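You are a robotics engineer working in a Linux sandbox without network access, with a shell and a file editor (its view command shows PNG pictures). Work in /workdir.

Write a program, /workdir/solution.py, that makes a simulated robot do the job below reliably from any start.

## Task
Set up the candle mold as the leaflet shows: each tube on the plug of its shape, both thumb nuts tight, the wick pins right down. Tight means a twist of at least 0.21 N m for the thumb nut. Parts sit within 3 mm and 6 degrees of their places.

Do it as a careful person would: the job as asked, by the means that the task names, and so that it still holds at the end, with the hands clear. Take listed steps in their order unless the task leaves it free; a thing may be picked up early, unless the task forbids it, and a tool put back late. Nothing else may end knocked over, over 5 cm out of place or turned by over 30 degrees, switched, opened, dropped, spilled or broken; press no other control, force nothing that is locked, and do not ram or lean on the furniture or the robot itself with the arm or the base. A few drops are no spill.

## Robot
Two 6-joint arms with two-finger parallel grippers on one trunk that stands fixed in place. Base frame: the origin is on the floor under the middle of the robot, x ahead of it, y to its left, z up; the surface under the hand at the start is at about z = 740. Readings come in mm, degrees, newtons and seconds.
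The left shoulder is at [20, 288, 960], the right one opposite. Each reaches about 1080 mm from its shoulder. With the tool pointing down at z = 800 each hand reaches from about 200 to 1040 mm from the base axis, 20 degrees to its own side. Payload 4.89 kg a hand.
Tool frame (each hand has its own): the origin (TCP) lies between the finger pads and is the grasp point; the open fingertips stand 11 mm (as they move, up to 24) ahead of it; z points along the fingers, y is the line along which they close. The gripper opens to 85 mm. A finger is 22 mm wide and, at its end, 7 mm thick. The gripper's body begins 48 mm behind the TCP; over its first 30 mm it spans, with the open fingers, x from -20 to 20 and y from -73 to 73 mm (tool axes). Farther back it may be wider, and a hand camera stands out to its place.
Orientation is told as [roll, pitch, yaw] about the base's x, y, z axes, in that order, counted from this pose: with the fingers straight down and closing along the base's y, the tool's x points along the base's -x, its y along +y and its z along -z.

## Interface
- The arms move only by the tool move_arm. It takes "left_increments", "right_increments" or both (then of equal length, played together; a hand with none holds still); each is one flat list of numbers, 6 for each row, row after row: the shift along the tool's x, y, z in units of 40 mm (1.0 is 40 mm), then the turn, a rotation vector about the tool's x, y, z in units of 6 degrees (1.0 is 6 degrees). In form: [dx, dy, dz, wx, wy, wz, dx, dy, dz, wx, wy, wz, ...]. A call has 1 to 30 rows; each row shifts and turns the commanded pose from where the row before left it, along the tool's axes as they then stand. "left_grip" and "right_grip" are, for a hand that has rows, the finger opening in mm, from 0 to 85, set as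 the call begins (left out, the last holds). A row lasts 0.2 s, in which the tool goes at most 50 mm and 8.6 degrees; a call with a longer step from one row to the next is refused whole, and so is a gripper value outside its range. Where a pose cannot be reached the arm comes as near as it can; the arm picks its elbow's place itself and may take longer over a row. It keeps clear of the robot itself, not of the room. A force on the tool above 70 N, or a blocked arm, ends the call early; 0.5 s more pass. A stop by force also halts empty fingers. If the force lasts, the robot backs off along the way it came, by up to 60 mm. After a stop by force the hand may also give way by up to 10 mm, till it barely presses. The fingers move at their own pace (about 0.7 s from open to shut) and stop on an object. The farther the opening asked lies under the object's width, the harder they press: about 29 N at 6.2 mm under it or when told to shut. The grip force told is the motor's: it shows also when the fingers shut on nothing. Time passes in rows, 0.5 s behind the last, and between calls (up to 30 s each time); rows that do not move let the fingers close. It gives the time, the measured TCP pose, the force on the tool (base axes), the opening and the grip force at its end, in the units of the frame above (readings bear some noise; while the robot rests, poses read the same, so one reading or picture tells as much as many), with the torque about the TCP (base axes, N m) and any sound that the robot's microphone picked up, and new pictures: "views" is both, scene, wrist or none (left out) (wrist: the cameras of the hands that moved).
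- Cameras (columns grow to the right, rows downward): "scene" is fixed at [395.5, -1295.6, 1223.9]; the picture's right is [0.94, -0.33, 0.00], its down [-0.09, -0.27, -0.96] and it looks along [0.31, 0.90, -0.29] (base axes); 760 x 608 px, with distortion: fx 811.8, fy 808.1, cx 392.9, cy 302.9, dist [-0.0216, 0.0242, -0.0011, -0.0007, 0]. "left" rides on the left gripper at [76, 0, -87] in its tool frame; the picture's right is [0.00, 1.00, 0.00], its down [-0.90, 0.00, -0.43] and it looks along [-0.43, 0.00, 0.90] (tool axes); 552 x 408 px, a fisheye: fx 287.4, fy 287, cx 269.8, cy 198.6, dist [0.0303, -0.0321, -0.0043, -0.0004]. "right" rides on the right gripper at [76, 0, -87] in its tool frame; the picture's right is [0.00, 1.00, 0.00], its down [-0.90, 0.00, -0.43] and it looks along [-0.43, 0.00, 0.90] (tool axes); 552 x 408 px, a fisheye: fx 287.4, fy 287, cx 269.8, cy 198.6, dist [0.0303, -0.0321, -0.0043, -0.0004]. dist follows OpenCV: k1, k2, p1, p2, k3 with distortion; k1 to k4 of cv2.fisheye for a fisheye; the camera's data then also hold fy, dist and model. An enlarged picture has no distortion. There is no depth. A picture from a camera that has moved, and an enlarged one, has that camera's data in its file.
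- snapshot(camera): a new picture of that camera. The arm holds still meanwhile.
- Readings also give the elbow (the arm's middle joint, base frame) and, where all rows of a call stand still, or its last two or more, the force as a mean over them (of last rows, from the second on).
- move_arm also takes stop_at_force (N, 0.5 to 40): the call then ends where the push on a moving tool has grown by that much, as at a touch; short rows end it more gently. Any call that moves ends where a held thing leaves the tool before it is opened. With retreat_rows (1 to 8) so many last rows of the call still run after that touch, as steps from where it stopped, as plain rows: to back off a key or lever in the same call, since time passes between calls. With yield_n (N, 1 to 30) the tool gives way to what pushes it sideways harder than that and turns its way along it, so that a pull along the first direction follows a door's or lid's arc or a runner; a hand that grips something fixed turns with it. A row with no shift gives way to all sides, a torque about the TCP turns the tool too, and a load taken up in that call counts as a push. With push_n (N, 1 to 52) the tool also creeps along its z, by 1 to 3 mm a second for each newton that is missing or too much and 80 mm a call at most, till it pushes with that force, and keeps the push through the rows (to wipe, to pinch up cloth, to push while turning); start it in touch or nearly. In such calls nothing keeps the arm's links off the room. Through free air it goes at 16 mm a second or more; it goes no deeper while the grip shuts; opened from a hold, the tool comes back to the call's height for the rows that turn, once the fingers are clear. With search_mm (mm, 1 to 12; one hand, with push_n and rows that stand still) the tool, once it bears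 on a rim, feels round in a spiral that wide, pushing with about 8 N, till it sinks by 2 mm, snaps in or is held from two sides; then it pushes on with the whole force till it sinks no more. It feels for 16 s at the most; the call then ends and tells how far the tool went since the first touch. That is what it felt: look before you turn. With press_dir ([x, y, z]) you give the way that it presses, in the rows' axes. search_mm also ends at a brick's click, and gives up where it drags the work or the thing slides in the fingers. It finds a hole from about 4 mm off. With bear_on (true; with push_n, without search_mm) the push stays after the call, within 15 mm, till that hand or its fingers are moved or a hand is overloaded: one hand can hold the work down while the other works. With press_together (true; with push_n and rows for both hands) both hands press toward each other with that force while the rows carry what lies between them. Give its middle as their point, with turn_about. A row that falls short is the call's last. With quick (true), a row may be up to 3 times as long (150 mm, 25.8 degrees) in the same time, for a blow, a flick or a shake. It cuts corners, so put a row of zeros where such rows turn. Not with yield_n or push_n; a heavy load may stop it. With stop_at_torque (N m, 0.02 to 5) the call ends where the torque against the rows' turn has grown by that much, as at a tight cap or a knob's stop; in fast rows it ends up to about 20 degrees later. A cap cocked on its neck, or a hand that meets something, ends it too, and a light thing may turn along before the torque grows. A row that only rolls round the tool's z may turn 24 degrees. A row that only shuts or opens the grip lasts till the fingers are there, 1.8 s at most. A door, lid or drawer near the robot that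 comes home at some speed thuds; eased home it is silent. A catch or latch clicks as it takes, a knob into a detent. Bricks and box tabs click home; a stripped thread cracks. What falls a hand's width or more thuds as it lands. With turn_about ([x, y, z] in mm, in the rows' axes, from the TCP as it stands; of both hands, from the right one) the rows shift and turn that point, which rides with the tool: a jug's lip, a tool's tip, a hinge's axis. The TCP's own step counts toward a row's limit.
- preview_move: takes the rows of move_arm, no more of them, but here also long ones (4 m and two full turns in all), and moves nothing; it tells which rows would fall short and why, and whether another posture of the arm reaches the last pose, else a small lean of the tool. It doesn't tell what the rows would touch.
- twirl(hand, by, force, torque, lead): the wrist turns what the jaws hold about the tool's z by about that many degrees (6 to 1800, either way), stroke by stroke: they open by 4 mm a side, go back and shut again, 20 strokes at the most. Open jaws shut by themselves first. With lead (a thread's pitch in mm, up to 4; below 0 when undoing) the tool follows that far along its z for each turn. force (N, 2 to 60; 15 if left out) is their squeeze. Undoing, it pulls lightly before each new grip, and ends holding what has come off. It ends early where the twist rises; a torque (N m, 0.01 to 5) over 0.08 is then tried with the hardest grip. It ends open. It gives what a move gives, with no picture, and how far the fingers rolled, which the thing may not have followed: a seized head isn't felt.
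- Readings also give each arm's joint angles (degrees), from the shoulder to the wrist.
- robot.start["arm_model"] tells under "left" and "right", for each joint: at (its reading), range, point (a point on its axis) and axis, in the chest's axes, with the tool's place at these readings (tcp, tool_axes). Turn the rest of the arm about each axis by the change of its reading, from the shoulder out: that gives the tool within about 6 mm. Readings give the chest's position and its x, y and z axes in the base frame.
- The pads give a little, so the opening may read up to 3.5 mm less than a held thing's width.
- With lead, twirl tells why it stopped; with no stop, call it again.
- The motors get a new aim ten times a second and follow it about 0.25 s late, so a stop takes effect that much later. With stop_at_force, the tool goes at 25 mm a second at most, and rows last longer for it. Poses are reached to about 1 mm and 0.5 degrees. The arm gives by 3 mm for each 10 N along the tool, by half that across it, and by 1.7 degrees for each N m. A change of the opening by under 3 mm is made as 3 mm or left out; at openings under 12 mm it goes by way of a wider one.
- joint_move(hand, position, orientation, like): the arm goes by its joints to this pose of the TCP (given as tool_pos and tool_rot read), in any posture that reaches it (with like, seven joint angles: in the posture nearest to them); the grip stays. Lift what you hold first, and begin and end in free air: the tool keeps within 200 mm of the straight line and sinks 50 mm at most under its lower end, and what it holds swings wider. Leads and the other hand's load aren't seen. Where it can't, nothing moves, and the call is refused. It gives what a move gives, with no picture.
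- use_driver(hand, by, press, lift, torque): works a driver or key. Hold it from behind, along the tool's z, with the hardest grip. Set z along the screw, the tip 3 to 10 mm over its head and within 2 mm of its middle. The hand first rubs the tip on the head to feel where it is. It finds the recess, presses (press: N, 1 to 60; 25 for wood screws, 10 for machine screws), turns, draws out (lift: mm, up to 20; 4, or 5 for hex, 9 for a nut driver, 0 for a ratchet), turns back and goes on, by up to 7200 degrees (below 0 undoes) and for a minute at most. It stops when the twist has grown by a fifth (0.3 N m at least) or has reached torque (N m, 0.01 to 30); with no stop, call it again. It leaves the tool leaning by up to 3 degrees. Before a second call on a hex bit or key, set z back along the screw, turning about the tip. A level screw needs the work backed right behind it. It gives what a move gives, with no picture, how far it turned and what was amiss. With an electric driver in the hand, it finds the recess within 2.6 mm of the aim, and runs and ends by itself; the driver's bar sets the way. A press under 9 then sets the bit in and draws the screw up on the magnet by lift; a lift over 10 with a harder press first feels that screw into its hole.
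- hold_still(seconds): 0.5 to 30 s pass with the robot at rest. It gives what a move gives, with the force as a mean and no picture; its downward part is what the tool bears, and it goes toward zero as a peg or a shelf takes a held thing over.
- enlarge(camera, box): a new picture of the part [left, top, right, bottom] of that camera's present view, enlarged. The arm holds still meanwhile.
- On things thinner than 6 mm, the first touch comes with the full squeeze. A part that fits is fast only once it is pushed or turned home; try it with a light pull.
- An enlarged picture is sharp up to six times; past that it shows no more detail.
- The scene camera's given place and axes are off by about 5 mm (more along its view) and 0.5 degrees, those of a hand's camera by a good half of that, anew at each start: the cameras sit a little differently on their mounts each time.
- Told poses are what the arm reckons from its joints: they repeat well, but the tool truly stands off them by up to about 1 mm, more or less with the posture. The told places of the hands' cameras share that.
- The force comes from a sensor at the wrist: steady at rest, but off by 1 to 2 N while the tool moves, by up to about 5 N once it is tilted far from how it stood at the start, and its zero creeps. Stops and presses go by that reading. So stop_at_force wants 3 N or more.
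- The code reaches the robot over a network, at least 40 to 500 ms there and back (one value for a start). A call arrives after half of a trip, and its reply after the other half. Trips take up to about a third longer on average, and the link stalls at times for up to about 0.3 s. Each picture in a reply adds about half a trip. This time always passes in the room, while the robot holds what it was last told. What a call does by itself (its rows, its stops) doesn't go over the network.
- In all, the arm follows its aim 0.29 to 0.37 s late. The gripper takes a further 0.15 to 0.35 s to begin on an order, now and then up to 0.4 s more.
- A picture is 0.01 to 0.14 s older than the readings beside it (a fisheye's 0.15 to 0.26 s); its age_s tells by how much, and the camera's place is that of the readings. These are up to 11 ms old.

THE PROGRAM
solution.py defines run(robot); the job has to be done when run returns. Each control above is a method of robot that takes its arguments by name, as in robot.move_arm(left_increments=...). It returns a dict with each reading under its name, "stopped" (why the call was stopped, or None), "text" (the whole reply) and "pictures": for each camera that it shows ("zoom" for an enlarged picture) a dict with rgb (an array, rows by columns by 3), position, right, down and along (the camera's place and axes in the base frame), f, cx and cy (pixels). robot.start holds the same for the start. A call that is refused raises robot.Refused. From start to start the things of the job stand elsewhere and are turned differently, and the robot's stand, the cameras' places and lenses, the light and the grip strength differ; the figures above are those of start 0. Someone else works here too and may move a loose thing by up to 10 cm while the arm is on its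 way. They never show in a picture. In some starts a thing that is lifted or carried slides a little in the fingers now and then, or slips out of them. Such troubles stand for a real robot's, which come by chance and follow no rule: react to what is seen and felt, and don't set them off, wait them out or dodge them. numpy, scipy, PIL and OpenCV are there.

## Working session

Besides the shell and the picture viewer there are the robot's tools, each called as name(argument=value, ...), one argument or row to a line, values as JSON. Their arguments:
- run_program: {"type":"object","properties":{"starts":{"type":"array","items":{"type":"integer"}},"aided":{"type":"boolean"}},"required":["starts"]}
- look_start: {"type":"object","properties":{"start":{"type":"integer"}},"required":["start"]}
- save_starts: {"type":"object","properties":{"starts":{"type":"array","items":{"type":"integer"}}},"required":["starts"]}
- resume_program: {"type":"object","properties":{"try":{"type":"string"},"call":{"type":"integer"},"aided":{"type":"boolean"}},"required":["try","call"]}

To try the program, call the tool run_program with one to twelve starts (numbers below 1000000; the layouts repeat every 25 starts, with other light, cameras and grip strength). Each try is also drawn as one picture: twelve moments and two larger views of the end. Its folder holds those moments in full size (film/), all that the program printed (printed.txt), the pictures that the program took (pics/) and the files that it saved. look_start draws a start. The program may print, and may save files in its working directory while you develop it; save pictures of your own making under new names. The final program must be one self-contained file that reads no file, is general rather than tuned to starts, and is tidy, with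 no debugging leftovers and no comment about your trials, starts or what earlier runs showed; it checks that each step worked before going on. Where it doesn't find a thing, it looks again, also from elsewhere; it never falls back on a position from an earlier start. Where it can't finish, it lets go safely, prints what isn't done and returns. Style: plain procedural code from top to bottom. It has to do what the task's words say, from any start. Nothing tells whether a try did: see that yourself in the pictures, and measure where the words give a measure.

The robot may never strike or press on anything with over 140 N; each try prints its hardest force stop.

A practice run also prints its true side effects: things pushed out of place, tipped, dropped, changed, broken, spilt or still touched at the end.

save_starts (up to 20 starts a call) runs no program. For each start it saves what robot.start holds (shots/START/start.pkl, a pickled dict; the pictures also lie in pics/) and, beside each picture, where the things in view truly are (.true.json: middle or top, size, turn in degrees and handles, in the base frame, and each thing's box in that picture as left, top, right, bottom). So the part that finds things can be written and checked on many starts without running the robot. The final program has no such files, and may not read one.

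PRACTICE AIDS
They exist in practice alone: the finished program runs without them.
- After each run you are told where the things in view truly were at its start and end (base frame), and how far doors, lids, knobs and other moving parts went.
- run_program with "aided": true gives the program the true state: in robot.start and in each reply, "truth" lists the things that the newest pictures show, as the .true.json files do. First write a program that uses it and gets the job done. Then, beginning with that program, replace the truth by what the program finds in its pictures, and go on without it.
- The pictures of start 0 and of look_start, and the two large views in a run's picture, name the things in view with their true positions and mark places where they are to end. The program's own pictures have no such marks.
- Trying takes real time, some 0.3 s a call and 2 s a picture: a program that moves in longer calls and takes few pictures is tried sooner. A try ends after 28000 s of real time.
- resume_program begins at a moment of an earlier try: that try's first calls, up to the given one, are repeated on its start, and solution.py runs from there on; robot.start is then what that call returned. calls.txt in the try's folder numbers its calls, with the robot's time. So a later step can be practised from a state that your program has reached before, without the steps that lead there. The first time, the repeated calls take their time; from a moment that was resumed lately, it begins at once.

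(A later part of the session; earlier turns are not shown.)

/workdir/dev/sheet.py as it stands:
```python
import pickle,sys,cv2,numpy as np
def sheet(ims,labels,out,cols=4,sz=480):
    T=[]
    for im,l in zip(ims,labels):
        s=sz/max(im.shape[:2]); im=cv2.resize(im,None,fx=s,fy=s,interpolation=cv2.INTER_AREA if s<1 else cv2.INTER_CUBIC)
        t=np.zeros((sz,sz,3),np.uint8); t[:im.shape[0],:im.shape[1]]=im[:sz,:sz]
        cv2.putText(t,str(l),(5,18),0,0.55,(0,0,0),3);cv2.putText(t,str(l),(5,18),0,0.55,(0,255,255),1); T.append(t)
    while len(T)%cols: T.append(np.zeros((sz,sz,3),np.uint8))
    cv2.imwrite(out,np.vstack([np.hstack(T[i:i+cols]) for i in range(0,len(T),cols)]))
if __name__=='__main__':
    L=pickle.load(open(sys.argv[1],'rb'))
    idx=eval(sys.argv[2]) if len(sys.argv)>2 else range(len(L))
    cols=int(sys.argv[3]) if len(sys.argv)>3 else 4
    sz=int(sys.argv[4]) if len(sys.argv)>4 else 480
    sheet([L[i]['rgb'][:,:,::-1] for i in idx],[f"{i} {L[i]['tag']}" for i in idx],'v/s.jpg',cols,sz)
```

```bash
cd /workdir && ls runs | tail -20; cat runs/020_start0/printed.txt | cut -c1-230 | head -150
```

```text
011_start2
011_start21
011_start22
011_start4
011_start5
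011_start7
011_start8
011_start9
012_start0
013_start0
014_start0
015_start0
016_start0
017_start0
018_start0
019_start0
020_start0
020_start15
020_start4
020_start9
== mark 0 seal t=0 real=0
    fit#6 base pics[8, 9, 10, 11] share 0.83 n 797 [764.13 -23.5  740.     0.11   0.04 -79.14] d [-2.88  1.83  0.    0.11  0.04 -0.32]
    fit#7 base pics[12, 13, 14, 15] share 0.82 n 731 [764.01 -26.78 740.     0.11  -0.04 -79.34] d [ 3.2  -0.73 -0.    0.11 -0.04 -0.2 ]
seal grip right 3.8 [ 804.18 -381.19  774.26 -179.15   -0.14  175.32]
    fit#117 seal pics[16] share 0.87 n 299 [ 803.09 -381.89  754.76   -0.05   -0.21   -4.65] d [-0.98 -0.49  1.19  0.8  -0.35  0.03]
    t116 move_arm right {'right_grip': 0.0} [803.7, -381.8, 775.9] F [-0.8, -0.1, 3.5] M [0.1, 0.29, 0.03] gap 44.3 26.3 
    fit#118 seal pics[17] share 0.79 n 151 [ 802.96 -382.13  893.77   -0.03    0.11   -4.75] d [-0.76 -0.86 -0.23  0.08  0.31 -0.16]
  in hand [   0.76   -0.65   20.93 -179.93   -0.31 -179.85] [  0.    0.   20.7 180.    0.  180. ]
    fit#119 base pics[18] share 0.85 n 79 [764.05 -26.64 740.04   0.23   0.02 -79.4 ] d [-0.13  0.07  0.04  0.12  0.06 -0.06]
    fit#120 seal pics[19] share 0.64 n 121 [764.2  -28.33 878.6   -0.14   0.01 100.53] d [-0.9  -0.09  0.03  0.09  0.1  -0.01]
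  hover [  0.27   0.14 138.75   0.09   0.03 179.93]
    t134 move_arm right {'stop_at_force': 5} [762.9, -25.6, 891.4] F [0.1, 0.1, -1.5] M [-0.01, 0.0, 0.02] gap 54.0 30.1 stopped in row 2 (right hand): the force on the tool changed by as much as was asked; the commanded pose now 
    t138 move_arm right {'push_n': 9, 'yield_n': 2} [762.7, -25.4, 841.8] F [-0.1, -0.5, -1.2] M [0.07, -0.05, 0.0] gap 58.0 28.5 
  touch [   0.16   -0.05   80.86    0.39    0.43 -179.97]
  TROUBLE the seal did not go down
    fit#121 base pics[20] share 0.84 n 78 [764.13 -26.52 740.01   0.26   0.09 -79.39] d [-0.11  0.09 -0.04  0.03  0.07  0.01]
    fit#122 seal pics[21] share 0.66 n 136 [763.69 -27.22 880.4   -0.56  -0.3  100.66] d [-0.31  0.16  1.8  -0.12 -0.2   0.02]
  hover [   0.49    0.05  139.2    -0.31   -0.21 -179.96]
    t159 move_arm right {'stop_at_force': 5} [762.6, -25.8, 775.9] F [0.5, 0.2, -1.0] M [-0.02, 0.06, 0.02] gap 58.0 28.4 stopped in row 13 (right hand): the force on the tool changed by as much as was asked; the commanded pose no
  touch [   0.78   -0.52   16.8    -0.31   -0.21 -179.96]
    t160 move_arm right {'right_grip': 70.0} [762.6, -25.8, 776.1] F [0.3, -0.1, 0.5] M [0.01, 0.02, 0.01] gap 70.3 0.1 
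    fit#123 seal pics[22] share 0.77 n 246 [764.04 -27.51 757.13  -0.06  -0.06 100.66] d [-0.93  0.19  1.13  0.19  0.03  0.05]
== mark 68 round t=162 real=200
round grip left 1.4 [ 940.28  242.72  806.58 -180.      0.08 -180.  ]
    fit#124 round pics[23] share 0.84 n 149 [939.89 241.85 740.98   0.05  -0.09  -0.  ] d [-0.48 -0.86  0.6   0.05 -0.01 -0.  ]
    t183 move_arm left {'left_grip': 0.0} [940.2, 241.8, 807.4] F [1.2, 0.6, 3.2] M [-0.08, 0.14, 0.02] gap 49.6 28.5 
    fit#125 round pics[24] share 0.90 n 78 [944.3  242.72 890.78  -0.6   -3.93  -0.2 ] d [ 0.07  1.92 -0.55 -0.1  -0.13 -0.  ]
  in hand [  -0.07    1.92   66.75  179.9     0.13 -180.  ] [  0.    0.   66.2 180.    0.  180. ]
    fit#126 base pics[25] share 0.92 n 153 [763.99 -23.62 740.01   0.12  -0.02 -79.15] d [-2.88  0.4  -0.   -0.14 -0.11  0.24]
    fit#127 round pics[26] share 0.78 n 77 [776.38 -92.03 776.91   0.35   0.43 -34.2 ] d [-0.85 -0.18 -2.25 -0.06  0.56  0.  ]
  hover [70.19  0.06 39.96 -0.03 -0.37 44.95]
  touch [70.43  0.28 22.86 -0.03 -0.37 44.95]
    t205 move_arm left {'left_grip': 62.0} [776.1, -94.2, 829.9] F [0.0, 0.6, 0.2] M [-0.08, -0.01, 0.01] gap 61.9 0.1 
    fit#128 round pics[27] share 0.86 n 154 [777.12 -92.53 764.83   0.15  -0.12 -34.15] d [ 0.1  -0.13  0.8   0.07 -0.02 -0.  ]
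== mark 89 hex t=206 real=260
hex grip left 0.3 [ 779.48  201.87  806.37 -179.97    0.02  162.02]
    fit#129 hex pics[28] share 0.85 n 150 [779.23 201.2  740.96   0.03  -0.06 -18.51] d [-0.05 -0.69  0.8   0.06 -0.04 -0.53]
    t220 move_arm left {'left_grip': 0.0} [780.0, 200.6, 807.3] F [0.8, 0.5, 0.3] M [-0.06, 0.11, 0.0] gap 50.0 28.9 
    fit#130 hex pics[29] share 0.87 n 83 [779.48 203.97 888.78   0.13  -0.11 -18.33] d [-0.93  1.85 -0.22 -0.07 -0.11  0.08]
  in hand [  0.93   1.85  66.42 179.93   0.11 179.92] [  0.    0.   66.2 180.    0.  180. ]
    fit#131 base pics[30] share 0.98 n 123 [764.13 -23.71 739.58   0.03   0.01 -79.13] d [ 0.12  0.12 -0.43 -0.09  0.03  0.02]
    fit#132 hex pics[31] share 0.98 n 103 [763.36 -22.83 780.03   0.12   0.03 -78.65] d [-2.02 -1.21  0.05 -0.    0.04  0.07]
  hover [ 0.22  0.03 39.75  0.1   0.01 -0.02]
    t241 move_arm left {'stop_at_force': 5} [763.8, -27.2, 831.2] F [1.9, 0.4, 0.9] M [-0.05, 0.26, 0.01] gap 50.0 28.7 stopped in row 2 (left hand): the force on the tool changed by as much as was asked; the commanded pose now li
  touch [ 0.3  -0.09 25.25  0.1   0.01 -0.02]
    t242 move_arm left {'left_grip': 62.0} [763.8, -27.2, 831.2] F [1.6, 0.3, 0.0] M [-0.03, 0.21, 0.02] gap 61.9 0.0 
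    fit#133 hex pics[32] share 0.93 n 163 [764.04 -24.11 764.87   0.1    0.   -79.21] d [ 0.37 -0.15  1.29  0.07 -0.01 -0.08]
== mark 110 square t=244 real=308
square grip left 5.0 [ 943.43   70.    808.42 -179.97   14.96 -176.47]
    fit#134 square pics[33] share 0.87 n 150 [945.28  69.19 741.09  -0.    -0.1    3.51] d [-0.25 -0.89  0.48  0.02 -0.14 -0.02]
    t258 move_arm left {'left_grip': 0.0} [942.8, 69.4, 809.4] F [0.6, 1.4, -0.6] M [-0.18, 0.06, -0.01] gap 50.0 28.5 
    fit#135 square pics[34] share 0.81 n 64 [948.87  69.49 889.62  -1.62  -2.4    3.1 ] d [-0.6   1.18 -1.79 -0.12  1.11 -0.35]
  in hand [  16.58    1.18   67.61  179.78  -16.11 -179.63] [ 15.53   0.    66.04 180.   -15.   180.  ]
    fit#136 base pics[35] share 0.96 n 119 [764.1  -24.63 740.01  -0.1   -0.16 -79.16] d [ 0.9  -0.21  0.43 -0.13 -0.17 -0.02]
    fit#137 square pics[36] share 0.81 n 71 [749.67  45.74 779.01  -0.23  -0.39 -78.73] d [-1.2  -0.57 -0.74 -0.21 -0.3   0.1 ]
  hover [-70.04   0.3   40.    -0.13  -0.23  -0.07]
    t278 move_arm left {'stop_at_force': 5} [750.2, 45.6, 833.9] F [0.6, 1.4, 0.2] M [-0.24, 0.07, -0.02] gap 50.0 28.3 stopped in row 2 (left hand): the force on the tool changed by as much as was asked; the commanded pose now li
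  touch [-69.79   0.15  23.79  -0.23  -0.23  -0.1 ]
    t280 move_arm left {'left_grip': 62.0} [750.1, 45.7, 833.9] F [0.7, 1.6, -0.2] M [-0.23, 0.07, -0.02] gap 62.4 0.0 
    fit#138 square pics[37] share 0.88 n 152 [751.37  44.55 764.94   0.1   -0.03 -78.78] d [-0.27  0.48  1.12  0.2   0.12  0.38]
== mark 130 bar t=282 real=350
bar grip right 3.2 [ 826.71 -479.46  779.87  179.99    0.17  173.83]
    fit#139 bar pics[38] share 0.95 n 133 [ 826.51 -479.56  754.7    -0.01    0.21  173.61] d [ 0.26  0.13  1.21 -0.01  0.04 -0.22]
    t302 move_arm right {'right_grip': 0.0} [826.2, -479.5, 781.2] F [0.3, 0.2, 0.5] M [-0.04, 0.01, 0.01] gap 23.9 28.1 
    fit#140 bar pics[39] share 0.97 n 52 [ 825.96 -480.04  889.58    0.7     0.18  173.64] d [ 0.28  0.81 -0.14  0.6  -0.12 -0.06]
  in hand [   0.28   -0.81   26.52 -179.4     0.12    0.06] [  0.    -0.    26.38 180.     0.    -0.  ]
    fit#141 base pics[40] share 0.98 n 74 [763.89 -26.77 740.27  -0.11   0.08 -79.31] d [ 2.06 -0.61  0.25 -0.01  0.23 -0.16]
    fit#142 bar pics[41] share 0.72 n 41 [764.97 -27.45 879.51  -0.26  -0.11 -79.7 ] d [ 1.05 -0.1  -0.36 -0.06  0.01  0.06]
  hover [  0.09  -0.26 139.33   0.05   0.22   0.32]
    t328 move_arm right {'stop_at_force': 5} [763.6, -26.1, 866.3] F [0.3, -0.8, 1.6] M [-0.04, 0.0, 0.0] gap 23.9 28.7 stopped in row 5 (right hand): the force on the tool changed by as much as was asked; the commanded pose now l
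  touch [ 0.3   0.09 99.13  0.05  0.22  0.32]
    t330 move_arm right {'right_grip': 36.0} [763.5, -26.1, 866.3] F [0.5, -0.1, 0.2] M [0.01, 0.06, 0.0] gap 36.3 0.3 
    fit#143 bar pics[42] share 0.67 n 79 [763.95 -26.8  839.56  -0.05   0.15 -79.18] d [-0.09 -0.13  0.29  0.06  0.08  0.14]
== mark 159 nut t=331 real=401
nut grip right 0.2 [ 802.27 -221.11  767.59  180.      0.    150.  ]
    fit#144 nut pics[43] share 0.66 n 62 [ 802.97 -221.16  740.12   -0.02   -0.01    0.  ] d [ 0.7  -0.05  0.72 -0.02 -0.    0.  ]
    t347 move_arm right {'right_grip': 0.0} [803.6, -221.3, 768.9] F [0.6, -0.1, 0.4] M [0.01, 0.13, -0.01] gap 29.2 28.8 
    fit#145 nut pics[44] share 0.53 n 30 [ 802.14 -221.34  888.72   -0.31    0.1    -0.39] d [-0.91 -0.28 -0.39 -0.37 -0.21  0.01]
  in hand [  0.65  -0.7   28.59 179.63   0.21 149.99] [  0.   -0.   28.2 180.    0.  150. ]
    fit#146 base pics[45] share 0.90 n 107 [763.01 -26.8  740.2   -0.12  -0.01 -79.35] d [-0.13 -0.87 -0.07 -0.01 -0.08 -0.04]
    fit#147 nut pics[46] share 0.62 n 35 [740.97  95.72 879.05  -0.21  -0.18  56.01] d [-0.2  -0.6  -0.27 -0.17 -0.35  0.01]
  hover [-124.58   -0.12  139.17    0.07    0.34  134.87]
    t365 move_arm right {'stop_at_force': 5} [740.8, 97.3, 887.2] F [0.1, -0.1, 0.6] M [-0.04, -0.01, -0.01] gap 29.2 28.3 stopped in row 3 (right hand): the force on the tool changed by as much as was asked; the commanded pose no
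  touch [-124.5     0.13  118.17   -0.02    0.39  134.87]
    t366 move_arm right {'right_grip': 41.0} [740.8, 97.3, 887.2] F [0.2, -0.1, 0.5] M [0.02, 0.02, 0.0] gap 41.2 0.0 
    fit#148 nut pics[47] share 0.72 n 67 [740.09  96.06 858.59   0.05   0.04  55.65] d [-0.07  0.02  0.4  -0.03 -0.05  0.  ]
== mark 180 nut t=368 real=443
nut grip right 0.0 [ 707.07 -247.09  767.81 -179.99    0.01 -180.  ]
    fit#149 nut pics[48] share 0.58 n 54 [ 706.09 -246.15  740.02   -0.02   -0.02    0.  ] d [-0.98  0.95  0.4  -0.01 -0.01  0.  ]
    t384 move_arm right {'right_grip': 0.0} [706.2, -246.4, 768.1] F [0.5, 0.1, 0.4] M [0.0, 0.06, 0.0] gap 29.6 28.7 
    fit#150 nut pics[49] share 0.54 n 31 [ 705.4  -247.27  888.9    -0.19   -0.49    0.39] d [-0.05 -0.97  0.3  -0.19 -0.39 -0.01]
  in hand [   0.05   -0.97   27.9   179.81    0.39 -179.99] [  0.    0.   28.2 180.    0.  180. ]
    fit#151 base pics[50] share 0.93 n 125 [763.95 -26.8  740.65  -0.08  -0.15 -79.41] d [ 0.17  0.92  0.44  0.04 -0.14 -0.06]
    fit#152 nut pics[51] share 0.58 n 35 [ 785.66 -148.45  880.45    0.42    0.25   10.89] d [-0.47  0.61  0.15  0.51  0.04 -0.  ]
  hover [124.97   0.59 138.78   0.27  -0.33  89.7 ]
    t403 move_arm right {'stop_at_force': 5} [787.9, -148.8, 886.5] F [0.0, 0.4, 0.9] M [0.0, -0.07, -0.01] gap 29.2 28.3 stopped in row 3 (right hand): the force on the tool changed by as much as was asked; the commanded pose now
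  touch [125.07   0.39 117.78   0.27  -0.33  89.7 ]
    t405 move_arm right {'right_grip': 41.0} [787.9, -148.9, 886.5] F [0.3, 0.4, 0.7] M [-0.05, 0.01, -0.02] gap 41.6 0.0 
    fit#153 nut pics[52] share 0.69 n 65 [ 787.29 -149.76  858.68   -0.05    0.17   10.59] d [ 0.18 -0.45 -0.29  0.1   0.09  0.  ]
== mark 204 clamp t=407 real=483
    fit#154 nut pics[53] share 0.76 n 70 [739.65  96.29 858.31  -0.05   0.13  55.59] d [-0.89  1.11 -0.01 -0.   -0.03  0.  ]
    t418 move_arm right {'right_grip': 0.0} [740.7, 96.7, 886.9] F [0.0, 0.0, 0.7] M [0.04, -0.01, 0.0] gap 29.2 29.3 
  left 6.67 stroke 300 [0.01, -0.02, 0.03] [2.5, 1.8, 0.6] None
    t424 move_arm right {'right_grip': 38.0} [739.8, 96.3, 887.1] F [-0.2, 0.2, -0.1] M [-0.04, -0.03, -0.01] gap 38.4 0.1 
    fit#155 nut pics[54] share 0.70 n 53 [739.69  96.19 857.25  -0.07   0.11  55.59] d [-0.06 -0.09 -1.06 -0.02 -0.02  0.  ]
    t430 move_arm right {'right_grip': 0.0} [739.9, 96.5, 885.5] F [0.4, 1.2, 0.1] M [-0.03, 0.04, -0.02] gap 29.2 28.8 
  left 5.61 stroke 300 [0.03, 0.08, 0.02] [2.6, 3.1, 0.0] None
    t436 move_arm right {'right_grip': 38.0} [739.1, 95.6, 885.3] F [0.1, 0.0, 0.1] M [0.0, 0.0, 0.01] gap 38.4 0.1 
    fit#156 nut pics[55] share 0.71 n 55 [739.95  96.13 856.31  -0.07   0.09  55.59] d [ 0.1  -0.25 -0.94 -0.01 -0.02  0.  ]
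    t443 move_arm right {'right_grip': 0.0} [739.3, 96.5, 884.5] F [-0.3, 2.5, 0.8] M [0.04, 0.04, -0.02] gap 29.2 28.5 
  left 4.66 stroke 300 [-0.03, 0.02, 0.01] [-0.1, 0.3, 0.1] None
    t450 move_arm right {'right_grip': 38.0} [739.4, 96.5, 884.6] F [0.5, -0.2, 0.6] M [0.04, 0.05, -0.02] gap 38.4 0.1 
    fit#157 nut pics[56] share 0.72 n 55 [739.73  96.42 855.14  -0.09   0.07  55.59] d [ 0.11  0.35 -1.17 -0.02 -0.02  0.  ]
    t456 move_arm right {'right_grip': 0.0} [739.5, 96.5, 882.7] F [0.0, -0.3, 0.0] M [0.04, -0.01, 0.01] gap 28.8 28.4 
  left 3.49 stroke 300 [0.04, 0.07, 0.02] [1.8, 2.6, 0.3] None
    t462 move_arm right {'right_grip': 38.0} [739.6, 95.7, 882.9] F [0.4, 0.1, -0.1] M [-0.02, 0.03, 0.0] gap 38.4 0.1 
    fit#158 nut pics[57] share 0.70 n 53 [739.79  96.38 854.27  -0.1    0.06  55.59] d [ 0.   -0.07 -0.86 -0.   -0.01  0.  ]
    t468 move_arm right {'right_grip': 0.0} [739.9, 96.7, 882.6] F [0.7, 0.8, -0.1] M [-0.06, 0.07, 0.0] gap 28.8 28.5 
  left 2.63 stroke 181 [-0.06, 0.09, 0.03] [-2.8, 0.8, 0.2] None
    t472 move_arm right {'right_grip': 38.0} [739.9, 96.2, 881.8] F [0.3, 0.0, 0.0] M [0.0, 0.04, 0.0] gap 38.4 0.1 
    fit#159 nut pics[58] share 0.71 n 55 [739.8   96.44 853.78  -0.1    0.05  55.59] d [ 0.06  0.02 -0.49 -0.01 -0.02  0.  ]
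    fit#160 nut pics[59] share 0.75 n 70 [ 786.94 -149.21  858.17   -0.13    0.07   10.59] d [-0.06  0.15 -0.8   0.01 -0.01 -0.  ]
    t485 move_arm right {'right_grip': 0.0} [787.1, -149.3, 886.3] F [0.2, -0.1, 0.5] M [0.0, 0.05, 0.03] gap 29.2 29.0 
  left 6.53 stroke 300 [-0.01, 0.04, 0.05] [2.1, 2.2, 0.8] None
    t490 move_arm right {'right_grip': 38.0} [786.8, -149.8, 886.2] F [0.5, 0.0, 0.4] M [0.0, 0.06, -0.01] gap 38.4 0.1 
    fit#161 nut pics[60] share 0.71 n 55 [ 787.13 -149.17  857.18   -0.13    0.05   10.59] d [ 0.19  0.   -0.99 -0.   -0.02  0.  ]
    t501 move_arm right {'right_grip': 0.0} [786.8, -149.1, 885.3] F [0.8, 0.0, 0.1] M [0.01, 0.12, 0.02] gap 29.2 29.0 
  left 5.54 stroke 300 [0.05, 0.04, 0.03] [0.8, -0.3, -0.1] None
    t507 move_arm right {'right_grip': 38.0} [786.9, -148.8, 885.6] F [0.6, -0.1, 0.3] M [0.0, 0.07, 0.0] gap 38.4 0.0 
    fit#162 nut pics[61] share 0.71 n 54 [ 787.08 -149.32  856.47   -0.13    0.03   10.59] d [-0.07 -0.14 -0.71 -0.   -0.02  0.  ]
    t512 move_arm right {'right_grip': 0.0} [786.8, -149.3, 885.7] F [1.3, 0.6, 0.1] M [0.0, 0.12, 0.0] gap 29.2 28.0 
  left 4.82 stroke 300 [0.0, 0.05, 0.03] [0.8, 0.3, 0.2] None
    t518 move_arm right {'right_grip': 38.0} [786.9, -148.8, 885.7] F [0.6, 0.4, 0.1] M [-0.06, 0.07, 0.0] gap 38.4 0.1 
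    fit#163 nut pics[62] share 0.71 n 55 [ 787.05 -149.42  855.32   -0.14    0.     10.59] d [-0.05 -0.09 -1.15 -0.   -0.02  0.  ]
    t528 move_arm right {'right_grip': 0.0} [787.7, -149.3, 883.6] F [1.2, 2.0, 0.1] M [0.0, 0.02, 0.0] gap 29.2 28.9 
  left 3.67 stroke 300 [0.04, 0.06, 0.04] [5.4, 2.0, 0.4] None
    t534 move_arm right {'right_grip': 38.0} [787.3, -148.3, 882.8] F [0.4, -0.1, 0.8] M [0.01, 0.05, 0.0] gap 38.4 0.1 
    fit#164 nut pics[63] share 0.74 n 57 [ 786.99 -149.19  854.28   -0.14   -0.02   10.59] d [-0.02  0.24 -1.04 -0.   -0.02  0.  ]
    t544 move_arm right {'right_grip': 0.0} [786.5, -149.1, 883.0] F [0.7, 0.1, 0.2] M [-0.04, 0.08, 0.0] gap 29.2 28.3 
  left 2.63 stroke 300 [0.1, 0.04, 0.03] [0.1, -0.5, 0.7] None
    t549 move_arm right {'right_grip': 38.0} [786.6, -149.0, 883.1] F [0.4, 0.0, -0.1] M [-0.01, 0.02, 0.0] gap 38.4 0.1 
    fit#165 nut pics[64] share 0.73 n 57 [ 787.01 -149.23  853.35   -0.14   -0.02   10.59] d [ 0.02 -0.04 -0.92  0.   -0.01 -0.  ]
    t554 move_arm right {'right_grip': 0.0} [786.6, -149.1, 883.5] F [0.4, -0.5, 0.3] M [-0.02, 0.04, 0.0] gap 29.2 28.8 
  left 1.71 stroke 300 [-0.14, 0.05, 0.02] [0.5, 0.5, 0.3] None
    t561 move_arm right {'right_grip': 38.0} [786.8, -149.1, 883.2] F [0.3, 0.3, 0.2] M [-0.05, 0.01, -0.02] gap 38.4 0.0 
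    fit#166 nut pics[65] share 0.66 n 51 [ 787.07 -149.3   852.5    -0.13   -0.04   10.59] d [ 0.05 -0.08 -0.86  0.01 -0.02 -0.  ]
    t572 move_arm right {'right_grip': 0.0} [787.4, -149.3, 881.5] F [-0.1, -1.8, 0.1] M [-0.05, 0.07, 0.01] gap 29.2 29.1 
  left 0.85 stroke 300 [0.07, -0.03, 0.03] [3.0, 0.7, 0.5] None
    t578 move_arm right {'right_grip': 38.0} [785.9, -148.8, 881.5] F [0.5, 0.0, 0.0] M [0.01, 0.04, 0.0] gap 38.4 0.0 
    fit#167 nut pics[66] share 0.61 n 48 [ 787.15 -149.19  851.     -0.12   -0.05   10.59] d [ 0.09  0.1  -1.49  0.   -0.01 -0.  ]
```

View /workdir/start0/pics/000_scene.png

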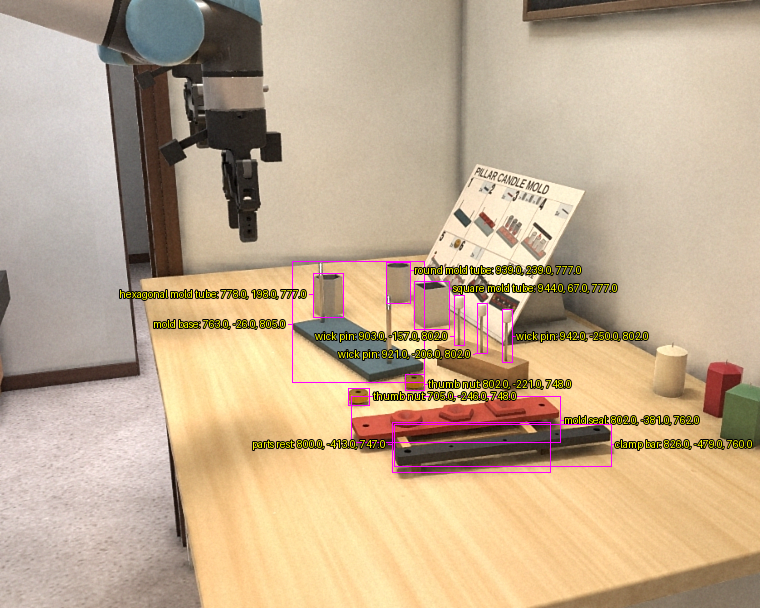

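```bash
cd /workdir && cat runs/020_start0/printed.txt | cut -c1-200 | tail -n +151 | grep -v "move_arm right {'right_grip'" ; grep -E "left |mark|TROUBLE" runs/020_start4/printed.txt | cut -c1-150 | tail -32
```

```text
    t589 move_arm right {'yield_n': 3, 'stop_at_torque': 0.12} [786.4, -149.0, 878.8] F [1.6, 0.0, 0.1] M [0.01, 0.06, -0.19] gap 28.8 28.7 stopped in row 9 (right hand): the torque grew by the amount
  left -0.64 stroke 171 [0.01, 0.06, -0.19] [1.6, 0.0, 0.1] stopped in row 9 (right hand): the torque grew by the amount asked; the commanded pose is now the measured one
    fit#168 nut pics[67] share 0.72 n 67 [739.91  96.03 853.14  -0.1    0.04  55.59] d [-0.27 -0.32 -0.64  0.01 -0.01 -0.  ]
  left 1.49 stroke 300 [0.05, 0.12, 0.09] [1.6, -0.1, 0.3] None
    fit#169 nut pics[68] share 0.63 n 48 [739.89  96.29 852.72  -0.11   0.03  55.59] d [ 0.2   0.16 -0.42 -0.01 -0.01  0.  ]
    t628 move_arm right {'yield_n': 3, 'stop_at_torque': 0.3} [739.5, 96.9, 879.7] F [-0.2, 0.0, 0.2] M [0.04, 0.0, -0.22] gap 28.8 28.3 stopped in row 30 (right hand): the torque grew by the amount a
  left 1.08 stroke 297 [0.04, 0.0, -0.22] [-0.2, 0.0, 0.2] stopped in row 30 (right hand): the torque grew by the amount asked; the commanded pose is now the measured one
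    fit#170 nut pics[69] share 0.67 n 63 [ 786.96 -149.45  850.77   -0.11   -0.07   10.59] d [-0.23 -0.23 -0.24  0.01 -0.01 -0.  ]
    t647 move_arm right {'yield_n': 3, 'stop_at_torque': 0.3} [787.1, -149.7, 879.5] F [1.0, -0.5, 0.6] M [0.06, 0.15, -0.07] gap 29.2 28.9 stopped in row 3 (right hand): the torque grew by the amount
  left -0.88 stroke 23 [0.06, 0.15, -0.07] [1.0, -0.5, 0.6] stopped in row 3 (right hand): the torque grew by the amount asked; the commanded pose is now the measured one
== mark 330 pin t=650 real=889
pin grip right 4.7 [ 939.51 -249.17  866.79 -179.93    7.95 -179.99]
    fit#171 pin pics[70] share 0.66 n 63 [ 942.48 -251.73  746.76   -1.57   -0.01    0.  ] d [ 0.66 -2.42  1.19 -1.5  -0.06  0.  ]
    fit#172 whole pin pics[71] share 0.93 n 48 [ 940.93 -251.45  888.84   -1.22    0.1    -0.21] d [-0.38 -0.41 -0.29  0.17  0.1  -0.01]
  in hand [  14.89   -0.41  120.6  -179.84   -8.1  -179.99] [ 14.47   0.   120.37 180.    -8.   180.  ]
    fit#173 bar pics[72] share 0.49 n 68 [764.25 -27.01 840.1   -0.06  -0.1  -79.44] d [ 0.51  0.12  0.45  0.02  0.05 -0.03]
    fit#174 whole pin pics[73] share 0.84 n 44 [767.58  64.43 859.1    0.1    0.22  55.67] d [-0.66 -0.14 -0.79  0.03  0.02 -0.  ]
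  hover [-69.59  -0.03 119.63   0.13   0.11 135.11]
    t682 move_arm right {'stop_at_force': 5} [750.5, 41.0, 880.7] F [1.1, 0.0, 2.1] M [0.02, 0.17, 0.04] gap 14.7 29.4 stopped in row 11 (right hand): the force on the tool changed by as much as was a
  touch [-69.96   0.54  17.43   0.13   0.01 135.11]
    fit#175 pin pics[74] share 0.62 n 59 [751.43  41.4  760.4    0.39  -0.12  55.56] d [-0.16 -0.2   1.43  0.42 -0.24 -0.  ]
== mark 349 pin t=686 real=922
pin grip right 4.1 [ 920.51 -206.61  865.94 -179.99    0.04 -180.  ]
    fit#176 pin pics[75] share 0.80 n 77 [ 921.   -205.66  747.08    0.43   -0.07   -0.  ] d [ 0.41  0.97  1.34  0.44 -0.03 -0.  ]
    fit#177 whole pin pics[76] share 0.85 n 43 [ 932.03 -203.45  888.45    1.47   -5.36    0.28] d [ 2.32 -0.45 -0.9   0.17 -1.56  0.01]
  in hand [  -2.32   -0.45  121.1  -179.83    1.56  179.99] [  0.    0.  120.2 180.    0.  180. ]
    fit#178 bar pics[77] share 0.59 n 73 [764.02 -27.29 839.8   -0.06  -0.09 -79.48] d [ 0.23 -0.28 -0.29 -0.    0.02 -0.04]
    fit#179 whole pin pics[78] share 0.76 n 39 [789.04 -15.45 860.12  -0.02   0.29  25.32] d [-0.21 -0.02 -0.37  0.01  0.15  0.  ]
  hover [  0.25   0.27 117.82   0.05   0.21 104.79]
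  touch [ -0.06   0.6   17.82   0.05   0.21 104.79]
    fit#180 pin pics[79] share 0.67 n 64 [763.98 -27.4  760.57   0.04   0.17  25.52] d [0.03 0.01 1.77 0.11 0.09 0.  ]
== mark 368 pin t=722 real=951
pin grip right 3.8 [ 903.28 -156.13  865.84  179.99   -0.07 -165.  ]
    fit#181 pin pics[80] share 0.74 n 71 [ 904.53 -159.64  747.4    -1.7    -0.25    0.  ] d [ 1.39 -3.49  1.75 -1.69 -0.32  0.  ]
    fit#182 whole pin pics[81] share 0.75 n 38 [ 911.1  -157.76  888.91   -0.5    -3.3     0.07] d [-1.75 -0.53 -0.38  0.18  0.71  0.01]
  in hand [   1.82   -0.06  120.58 -179.82   -0.71 -165.01] [   0.    -0.   120.2 -180.     0.  -165. ]
    fit#183 bar pics[82] share 0.62 n 65 [764.85 -26.59 839.56  -0.06  -0.08 -79.47] d [-0.53  0.95 -0.24 -0.    0.01  0.  ]
    fit#184 whole pin pics[83] share 0.75 n 38 [803.86 -90.04 859.43   0.04   0.42  -4.19] d [-0.19 -0.15 -0.19  0.07  0.07  0.  ]
  hover [ 69.54   0.2  118.88   0.04  -0.06  75.28]
    t752 move_arm right {'stop_at_force': 5} [777.8, -94.1, 879.8] F [0.4, -0.6, 1.6] M [0.05, 0.05, -0.01] gap 14.7 29.2 stopped in row 11 (right hand): the force on the tool changed by as much as wa
  touch [69.85 -0.08 18.38  0.04 -0.06 75.28]
    fit#185 pin pics[84] share 0.66 n 63 [777.47 -95.4  759.92  -0.14  -0.14  -4.47] d [-0.12  0.13  1.27 -0.05 -0.18  0.  ]
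== mark 388 end t=756 real=977
ALL DONE
    t835 move_arm left {'left_grip': 38.0} [617.1, -48.2, 880.3] F [0.2, 0.6, 0.4] M [-0.09, 0.02, -0.02] gap 38.5 0.0 
  left 7.67 stroke 300 [-0.14, 0.21, 0.05] [0.5, -2.3, -0.3] None
  left 7.18 stroke 300 [-0.06, 0.11, 0.05] [0.0, 0.0, -0.1] None
  left 6.24 stroke 300 [0.04, -0.07, 0.08] [2.2, 2.4, 0.0] None
  left 5.44 stroke 300 [-0.01, 0.2, 0.04] [-1.6, -2.1, -0.1] None
  left 4.33 stroke 300 [0.0, -0.05, 0.03] [-3.3, -2.2, 0.6] None
  left 3.20 stroke 300 [-0.06, 0.1, 0.08] [0.0, 0.0, -0.6] None
  left 1.93 stroke 300 [-0.07, 0.0, 0.05] [-0.8, -0.1, -0.6] None
  left 1.08 stroke 136 [0.05, -0.02, -0.09] [-0.6, -1.5, -1.1] stopped in row 8 (right hand): the torque grew by the amount asked; the commanded pose 
    t968 move_arm left {'left_grip': 0.0} [617.7, -48.5, 880.8] F [-3.5, -2.1, 0.9] M [-0.06, 0.18, -0.04] gap 28.9 37.4 
  left 1.89 stroke 300 [0.0, 0.07, 0.11] [4.6, -0.3, 0.8] None
    t977 move_arm left {'left_grip': 38.0} [617.7, -48.2, 879.7] F [0.8, 0.1, 0.8] M [0.01, 0.11, -0.03] gap 38.5 0.0 
    t984 move_arm left {'left_grip': 0.0} [617.6, -48.8, 879.5] F [-3.9, -1.9, 1.6] M [-0.09, 0.19, -0.05] gap 28.9 38.0 
    t988 move_arm left {'yield_n': 3, 'stop_at_torque': 0.3} [617.1, -48.5, 879.4] F [0.9, 1.1, 0.5] M [-0.07, 0.13, -0.2] gap 29.1 37.8 stopped in ro
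  left 1.09 stroke 61 [-0.07, 0.13, -0.2] [0.9, 1.1, 0.5] stopped in row 7 (left hand): the torque grew by the amount asked; the commanded pose is now
    t989 move_arm left {'left_grip': 38.0} [617.1, -48.5, 879.4] F [0.5, 0.5, 0.4] M [-0.06, 0.07, -0.03] gap 38.5 0.0 
  left 0.01 stroke 16 [0.09, 0.07, -0.15] [0.5, -0.8, -0.3] stopped in row 3 (right hand): the torque grew by the amount asked; the commanded pose is 
== mark 524 pin t=1011 real=1166
  TROUBLE the pin does not sit in its place
pin grip left 3.4 [673.41 -45.54 880.99 179.81  -0.07 152.33]
    t1064 move_arm left {'left_grip': 0.0} [674.1, -44.7, 880.5] F [-1.9, -2.6, 0.5] M [-0.21, 0.11, -0.03] gap 14.3 38.0 
    t1081 move_arm left {'stop_at_force': 5} [673.7, -46.3, 880.4] F [0.9, 0.2, 0.6] M [-0.07, 0.1, -0.02] gap 14.3 38.1 stopped in row 11 (left hand)
    t1082 move_arm left {'left_grip': 27.0} [673.6, -46.3, 880.4] F [0.8, 0.7, 0.4] M [-0.1, 0.12, -0.02] gap 27.3 0.1 
== mark 564 pin t=1084 real=1222
  TROUBLE the bar is not where it was seen
  TROUBLE the base is not to be seen
  TROUBLE the base is not to be seen
  TROUBLE the bar is not where it was seen
  TROUBLE the bar is not where it was seen
  TROUBLE the bar is not where it was seen
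  TROUBLE the base is not to be seen
  TROUBLE the base is not to be seen
```

```bash
cd /workdir && ls runs/020_start0; cat dev/data.py dev/draw.py dev/t_rec.py dev/t_plan.py; ls shots | tr '\n' ' '; cat shots/0/pics/*scene*.true.json 2>/dev/null | head -c 1500
```

```text
calls.txt
film
film.png
log.pkl
pics
printed.txt
solution.py
import json,pickle,glob,numpy as np,sys,os
np.set_printoptions(suppress=True,linewidth=200,precision=2)
AB={'mold base':'base','mold seal':'seal','clamp bar':'bar','parts rest':'rest','thumb nut':'nut','wick pin':'pin','hexagonal mold tube':'hex','round mold tube':'round','square mold tube':'square'}
def truth(s):
    seen={}
    for c in('scene','left','right'):
        for t in json.load(open(f'/workdir/shots/{s%25}/pics/000_{c}.true.json'))['things']:
            t['kind']=AB.get(t['name'],t['name']); seen[(t['name'],tuple(t['centre']))]=t
    return list(seen.values())
def survey(s):
    return pickle.load(open(glob.glob(f'/workdir/runs/00[67]_start{s}/log.pkl')[0],'rb'))
STARTS=[s for s in range(25) if s!=12]
def load(g):
    src=''.join(open(f).read() for f in sorted(glob.glob('/workdir/src/*.py')))
    open('/tmp/built.py','w').write(src)
    exec(compile(src,'/tmp/built.py','exec'),g)
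import cv2
def log(run):
    return pickle.load(open(glob.glob(f'/workdir/runs/{run}*/log.pkl' if '_' not in run else f'/workdir/runs/{run}/log.pkl')[0],'rb'))
def getpic(L,i):
    p,tool,gap,mount=L['pics'][i];p=dict(p);p['rgb']=cv2.imdecode(p['rgb'],1);return p,tool,gap,mount
import sys;sys.path.insert(0,'/workdir/dev')
from data import *
from sheet import sheet
load(globals())
def overlay(view,kind,pose,screens=(),size=520,crop=True):
    im=np.clip(view.image,0,255).astype(np.uint8)[:,:,::-1]
    e=find_edges(view,kind,pose,.6,screens)
    if e is None: return im
    u=project(view,e.points);lo=np.maximum(u.min(0)-12,0).astype(int);hi=(u.max(0)+12).astype(int)
    if not crop: lo=np.array([0,0]);hi=np.array(im.shape[1::-1])
    im=im[lo[1]:hi[1],lo[0]:hi[0]];k=size/max(im.shape[:2]);im=cv2.resize(im,None,fx=k,fy=k,interpolation=cv2.INTER_CUBIC)
    j=np.arange(len(u)),(e.clarity/(1+(e.offset/(.1+.5*e.grain[:,None]))**2)**2).argmax(1)
    for p,o,g,c in zip((u-lo+.5)*k,e.offset[j],e.grain,e.clarity[j]):
        cv2.circle(im,(int(p[0]),int(p[1])),1,(0,255,0) if c>0 and abs(o)<.1+.5*g else (255,255,0) if c>0 and abs(o)<.3+1.5*g else (0,0,255),-1)
    return im
if __name__=='__main__':
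    L=log(sys.argv[1]);ims=[];lab=[]
    for n in eval(sys.argv[2]):
        F=L['fits'][n]
        for i in F['views']:
            p,tool,gap,mount=getpic(L,i);v=make_view(p,tool,gap,F['mount']@mount)
            ims.append(overlay(v,F['kind'],F['pose'],F['screens'],crop=False));lab.append(f"f{n} p{i} {F['kind']} {F['share']:.2f}")
    sheet(ims,lab,'/workdir/v/s.jpg',min(3,len(ims)),520)
import sys,time;sys.path.insert(0,'dev')
from data import *
load(globals())
for f in sorted(glob.glob('runs/011_start*')):
    s=int(f.split('start')[1]);L=log(f[5:]);T=truth(s);views=[make_view(*getpic(L,i)) for i in range(6)];out=[];t0=time.time()
    for k in('base','seal','bar','nut','pin')+TUBES:
        C=recognise(views,k,WORK_AREA);used=set()
        for t in T:
            if t['kind']==k:
                cen=[apply(c.pose,(0,0,t['size'][2]/2)) for c in C]
                d=[norm(c[:2]-t['centre'][:2]) for c in cen] or [999];i=int(np.argmin(d));used.add(i)
                sym={'seal':360,'base':180,'bar':180,'hex':60,'square':90}.get(k,1e-3)
                dy=(yaw_of(C[i].pose)-t['yaw']+sym/2)%sym-sym/2
                out.append(f"{k[:3]} {C[i].share*100:.0f}"+(f'/{C[i].strength*100:.0f}' if k=='pin' else '')+(f"!{d[i]:.0f}mm{dy:.0f}d" if d[i]>7 or abs(dy)>2.5 else ''))
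        o=[c for i,c in enumerate(C) if i not in used];out.append('(%.0f%s)'%(100*max([c.share for c in o] or [0]),'/%.0f'%(100*max(c.strength for c in o)) if k=='pin' else ''))
    print(s,*out,f'{time.time()-t0:.0f}s')
import sys,time;sys.path.insert(0,'/workdir/dev')
from data import *
load(globals())
H={'base':65.5,'seal':8,'bar':6,'nut':8,'pin':56,'round':37.5,'hex':37.5,'square':37.5}
def setup(s,flip=0):
    T=truth(s)
    begin(SimpleNamespace(start=pickle.load(open(f'/workdir/shots/{s}/start.pkl','rb'))))
    def pose(t): return standing(t['centre'][0],t['centre'][1],max(740,t['centre'][2]-H[t['kind']]),t['yaw'])
    for p in [state.base]+state.parts:
        t=[t for t in T if t['kind']==p.kind][0];T.remove(t);p.pose=pose(t)
        if p.kind!='base': p.where='table'
if __name__=='__main__':
  for s in eval(sys.argv[1]):
    setup(s);out=[];t0=time.time()
    for p in state.parts:
        c,h,g,ih=choose_grip(p);p.hand=h
        if h is None: out.append(f'{p.kind}:NONE');spin=0
        else:
            out.append(f'{p.kind[:3]}:{h[0]}{c:.0f}/t{lean_of(g):.0f}');spin=placing(h,p,ih)[1]
        p.pose=place_of(p,spin,SEAT[p.kind]);p.where='mold'
        if p.kind=='nut':
            h,g,st=choose_swing(p);out.append(f'[{h[0]} t{lean_of(g):.0f} {st}]')
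    print(s,' '.join(out),f'{time.time()-t0:.0f}s')
0 1 10 11 12 13 14 15 16 17 18 19 2 20 21 22 23 24 3 4 5 6 7 8 9 {"time_s": 0.0, "things": [{"name": "mold base", "centre": [763.0, -26.0, 805.0], "size": [300.0, 100.0, 131.0], "yaw": -79.0, "tilt": 0, "foot_top_z": [740.0, 871.0], "box": [292, 261, 424, 382]}, {"name": "mold seal", "centre": [802.0, -381.0, 762.0], "size": [280.0, 58.0, 16.0], "yaw": -4.0, "tilt": 0, "foot_top_z": [754.0, 770.0], "box": [351, 396, 560, 442]}, {"name": "round mold tube", "centre": [939.0, 239.0, 777.0], "size": [49.0, 49.0, 75.0], "yaw": -18.0, "tilt": 0, "foot_top_z": [740.0, 815.0], "box": [386, 262, 410, 303]}, {"name": "hexagonal mold tube", "centre": [778.0, 198.0, 777.0], "size": [58.0, 50.0, 75.0], "yaw": -79.0, "tilt": 0, "foot_top_z": [740.0, 815.0], "box": [313, 273, 343, 317]}, {"name": "square mold tube", "centre": [944.0, 67.0, 777.0], "size": [50.0, 50.0, 75.0], "yaw": 3.0, "tilt": 0, "foot_top_z": [740.0, 815.0], "box": [414, 281, 449, 329]}, {"name": "clamp bar", "centre": [826.0, -479.0, 760.0], "size": [280.0, 24.0, 12.0], "yaw": 174.0, "tilt": 0, "foot_top_z": [754.0, 766.0], "box": [394, 424, 611, 466]}, {"name": "wick pin", "centre": [903.0, -157.0, 802.0], "size": [15.0, 15.0, 112.0], "yaw": -67.0, "tilt": 2, "foot_top_z": [746.0, 858.0], "box": [454, 295, 464, 345]}, {"name": "wick pin", "centre": [921.0, -206.0, 802.0], "size": [15.0, 15.0, 112.0], "yaw": -67.0, "tilt": 2, "foot_top_z": [746.0, 858.0], "box": [477, 303, 487, 353]}, {"name": "wick pin", "centre": [942.0, -250.0, 802.0], "size": [15.0, 15.0, 112.0], "yaw": -67.0, "ti
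```

```bash
cd /workdir && grep -hE "grip': 51|gap 5[0-9]\.[0-9] [0-9]\.|left the tool" runs/01[2-9]_start0/printed.txt | cut -c1-220 | head -20; grep -E "seal|TROUBLE|t[0-9]+ " runs/020_start15/printed.txt | cut -c1-220 | head -30;  grep -E "seal|TROUBLE|t[0-9]+ " runs/020_start4/printed.txt | cut -c1-220 | head -14; grep -E "seal|TROUBLE|t[0-9]+ " runs/020_start9/printed.txt | cut -c1-220 | head -14
```

```text
    t117 move_arm right {'right_grip': 51.0} [802.9, -381.8, 776.2] F [-0.5, 0.1, 3.3] M [0.0, -0.05, 0.04] gap 52.7 5.0 
== mark 0 seal t=0 real=0
seal grip right 3.5 [ 923.72 -380.25  773.42 -179.91   -0.08  173.69]
    fit#117 seal pics[16] share 0.88 n 305 [ 922.45 -380.44  754.74   -0.17   -0.05   -6.21] d [-1.21 -0.3   2.01 -0.08 -0.13  0.1 ]
    t110 move_arm right {'right_grip': 0.0} [922.6, -380.7, 776.7] F [-0.4, -0.2, 2.5] M [0.04, -0.01, 0.0] gap 43.9 32.2 
    fit#118 seal pics[17] share 0.84 n 161 [ 922.18 -380.98  892.08   -0.04    0.07   -6.23] d [-0.01 -0.41 -1.52 -0.14  0.37  0.07]
    fit#120 seal pics[19] share 0.70 n 136 [798.4  -15.28 875.41   0.19  -0.03  -5.36] d [ 0.08  0.04 -3.37  0.02  0.2  -0.03]
    t129 move_arm right {'stop_at_force': 5} [798.3, -14.9, 897.0] F [0.1, -0.6, -2.2] M [0.09, 0.01, 0.0] gap 39.6 27.4 stopped in row 2 (right hand): the force on the tool changed by as much as was asked; the commanded
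    t132 move_arm right {'push_n': 9, 'yield_n': 2} [798.3, -15.0, 840.2] F [-0.2, -0.7, -1.5] M [0.1, 0.01, 0.03] gap 40.8 33.0 
  TROUBLE the seal did not go down
  TROUBLE the base is not to be seen
  TROUBLE the base is not to be seen
  TROUBLE the base is not to be seen
  TROUBLE the base is not to be seen
<run_path>.Trouble: the seal could not be put in its place
== mark 0 seal t=0 real=0
seal grip right 19.9 [ 840.3  -361.17  771.22 -161.41   -0.08  167.33]
    fit#118 seal pics[16] share 0.65 n 241 [ 804.7  -361.06  751.53  -22.61   -0.03  -12.59] d [ 0.27 -0.73  0.69 -0.02 -0.13  0.03]
    t114 move_arm right {'right_grip': 0.0} [840.3, -361.5, 772.3] F [0.8, -0.6, -1.1] M [0.03, -0.03, 0.01] gap 43.9 34.2 
    fit#119 seal pics[17] share 0.25 n 48 [ 804.59 -361.51  895.41  -18.76   -2.01  -11.76] d [ 0.36  0.15 -3.04 -0.05 -2.11  0.29]
  TROUBLE the seal is not in the fingers as it should be
    fit#121 seal pics[19] share 0.44 n 85 [742.39 -42.57 878.29  -2.44  -0.57   2.42] d [-0.19 -0.13 -1.65 -2.74 -0.47 -0.29]
    t132 move_arm right {'stop_at_force': 5} [777.3, -42.0, 895.2] F [0.7, -0.6, -1.8] M [0.08, 0.05, 0.02] gap 43.9 34.3 stopped in row 2 (right hand): the force on the tool changed by as much as was asked; the commande
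    t136 move_arm right {'push_n': 9, 'yield_n': 2} [778.3, -55.3, 891.5] F [-0.2, -10.0, 11.2] M [0.25, 0.06, 0.2] gap 16.1 37.1 
  TROUBLE the seal did not go down
    t138 move_arm right {} [776.7, -37.9, 908.7] F [0.2, 0.1, -0.6] M [-0.03, 0.03, 0.02] gap 0.0 27.6 stopped in row 2 (right hand): the held thing left the tool; the commanded pose is now the measured one
seal grip right 7.2 [ 742.53  -42.44  777.16  179.13   -1.36 -177.36]
    fit#232 seal pics[26] share 0.79 n 274 [742.22 -43.43 757.1    0.27  -0.02   2.56] d [ 0.13 -1.28  0.65 -0.59 -1.38 -0.05]
    t207 move_arm right {'right_grip': 0.0} [742.6, -43.3, 778.0] F [0.2, -0.9, 0.6] M [0.11, -0.17, -0.03] gap 58.0 37.4 
== mark 0 seal t=0 real=0
seal grip right 18.5 [ 990.15 -415.68  761.65  176.78   -0.26   90.61]
    fit#117 seal pics[16] share 0.87 n 296 [ 990.7  -416.39  740.6    -0.08   -0.09   90.66] d [-0.81  0.38  0.83 -0.86  0.16  0.05]
    t122 move_arm right {'right_grip': 0.0} [988.8, -416.7, 763.7] F [-0.5, 0.1, 3.0] M [-0.06, -0.03, -0.03] gap 44.0 33.6 
    fit#118 seal pics[17] share 0.76 n 142 [ 991.69 -416.26  893.45   -4.45    0.22   90.59] d [-0.23  0.81 -2.81  4.01  0.32  0.04]
    fit#120 seal pics[19] share 0.68 n 128 [ 696.17 -104.18  879.28   -0.07    0.03  164.63] d [-0.14 -0.64 -0.14  0.4   0.01  0.01]
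    t143 move_arm right {'stop_at_force': 5} [695.1, -106.6, 894.6] F [0.8, 0.0, -1.2] M [0.0, 0.08, 0.01] gap 56.4 38.2 stopped in row 2 (right hand): the force on the tool changed by as much as was asked; the commanded
    t147 move_arm right {'push_n': 9, 'yield_n': 2} [695.3, -105.2, 868.4] F [-1.3, -1.3, 8.4] M [0.02, 0.69, 0.2] gap 58.1 37.6 
  TROUBLE the seal did not go down
    fit#122 seal pics[21] share 0.71 n 145 [ 695.82 -104.19  882.71   -0.79   -0.37  165.06] d [ 0.28  0.13  2.83 -0.62 -0.31  0.03]
    t170 move_arm right {'stop_at_force': 5} [695.7, -105.7, 777.6] F [-0.1, 0.0, -1.3] M [0.0, -0.06, -0.02] gap 58.1 37.9 stopped in row 13 (right hand): the force on the tool changed by as much as was asked; the comma
    t171 move_arm right {'right_grip': 70.0} [695.8, -105.7, 777.7] F [-0.1, 0.0, 0.3] M [0.0, -0.04, -0.02] gap 70.5 0.1 
    fit#123 seal pics[22] share 0.73 n 234 [ 696.56 -104.33  756.72   -0.09    0.01  164.55] d [-0.57 -0.13  0.64  0.15 -0.04 -0.  ]
    t194 move_arm left {'left_grip': 0.0} [826.7, 286.3, 806.8] F [0.3, -0.6, 0.5] M [0.05, 0.05, 0.01] gap 49.1 37.4 
```

```bash
cd /workdir && for r in 012 013 014 015 016 017; do echo "--- $r"; grep -nE "seal|t1[0-9][0-9] " runs/${r}_start0/printed.txt | cut -c1-200 | head -14; done
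```

```text
--- 012
3:seal 0.66 [ 804.11 -381.17  753.45   -0.07    0.19   -4.51]
15:seal grip right 3.8 [ 804.18 -381.15  774.15 -179.93   -0.19  175.49]
16:    fit#117 seal pics[16] share 0.82 n 281 [ 803.31 -381.92  754.46    0.12   -0.05   -4.5 ] d [-0.75 -0.81  1.01  0.18 -0.24  0.01]
17:    t113 move_arm right {'right_grip': 0.0} [804.0, -381.8, 776.9] F [-0.3, 0.0, 2.9] M [0.0, -0.16, -0.03] gap 44.7 24.8 
19:    fit#118 seal pics[17] share 0.14 n 27 [ 803.01 -383.24  893.51    0.1    -1.73   -3.06] d [-0.43 -0.88 -0.69 -0.2  -1.73  1.25]
32:<run_path>.Trouble: the seal is not in the fingers as it should be
--- 013
3:seal 0.66 [ 804.   -381.39  752.96    0.64    0.34   -4.57]
13:== mark 34 seal t=88 real=78
14:seal grip right 3.8 [ 804.1  -381.63  773.66  179.36   -0.34  175.43]
15:    fit#117 seal pics[16] share 0.84 n 289 [ 803.14 -381.78  754.17    0.17   -0.01   -4.6 ] d [-0.83 -0.44  1.22 -0.47 -0.35 -0.02]
16:    t117 move_arm right {'right_grip': 51.0} [802.9, -381.8, 776.2] F [-0.5, 0.1, 3.3] M [0.0, -0.05, 0.04] gap 52.7 5.0 
19:    fit#118 seal pics[17] share 0.74 n 153 [ 802.72 -382.31  892.37    0.4    -0.03   -4.56] d [-0.18 -0.62 -1.72  0.3   0.07 -0.16]
22:    fit#120 seal pics[19] share 0.63 n 130 [764.05 -27.14 878.97   0.04   0.12 100.53] d [-1.19 -0.1   0.5  -0.06  0.25 -0.01]
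24:    t139 move_arm right {'stop_at_force': 6} [763.2, -26.0, 777.2] F [0.3, -0.1, 1.4] M [0.13, 0.07, -0.01] gap 58.0 29.0 stopped in row 13 (right hand): the force on the tool changed by as much as
26:    t142 move_arm right {'push_n': 10} [763.2, -26.0, 777.0] F [-1.6, -1.5, 6.6] M [0.3, 0.19, 0.0] gap 58.0 28.9 
28:    t145 move_arm right {'push_n': 25} [763.2, -25.8, 777.0] F [-6.1, -4.0, 24.4] M [0.07, 0.38, -0.01] gap 58.0 28.6 
30:    t149 move_arm right {'right_grip': 70.0} [763.2, -25.8, 777.0] F [0.2, -0.5, 0.6] M [0.05, 0.03, 0.02] gap 70.3 0.1 
34:    t173 move_arm left {'left_grip': 0.0} [939.9, 241.8, 806.0] F [0.5, 0.9, 0.3] M [-0.12, 0.08, 0.02] gap 49.6 28.3 
42:    t192 move_arm left {'stop_at_force': 6} [777.3, -94.0, 829.9] F [0.2, 0.7, 1.2] M [-0.07, 0.05, 0.02] gap 49.6 27.8 stopped in row 3 (left hand): the force on the tool changed by as much as was
44:    t195 move_arm left {'push_n': 10} [777.1, -94.1, 829.8] F [-2.2, 1.9, 8.7] M [0.03, 0.03, 0.04] gap 49.6 28.9 
--- 014
--- 015
--- 016
--- 017
```

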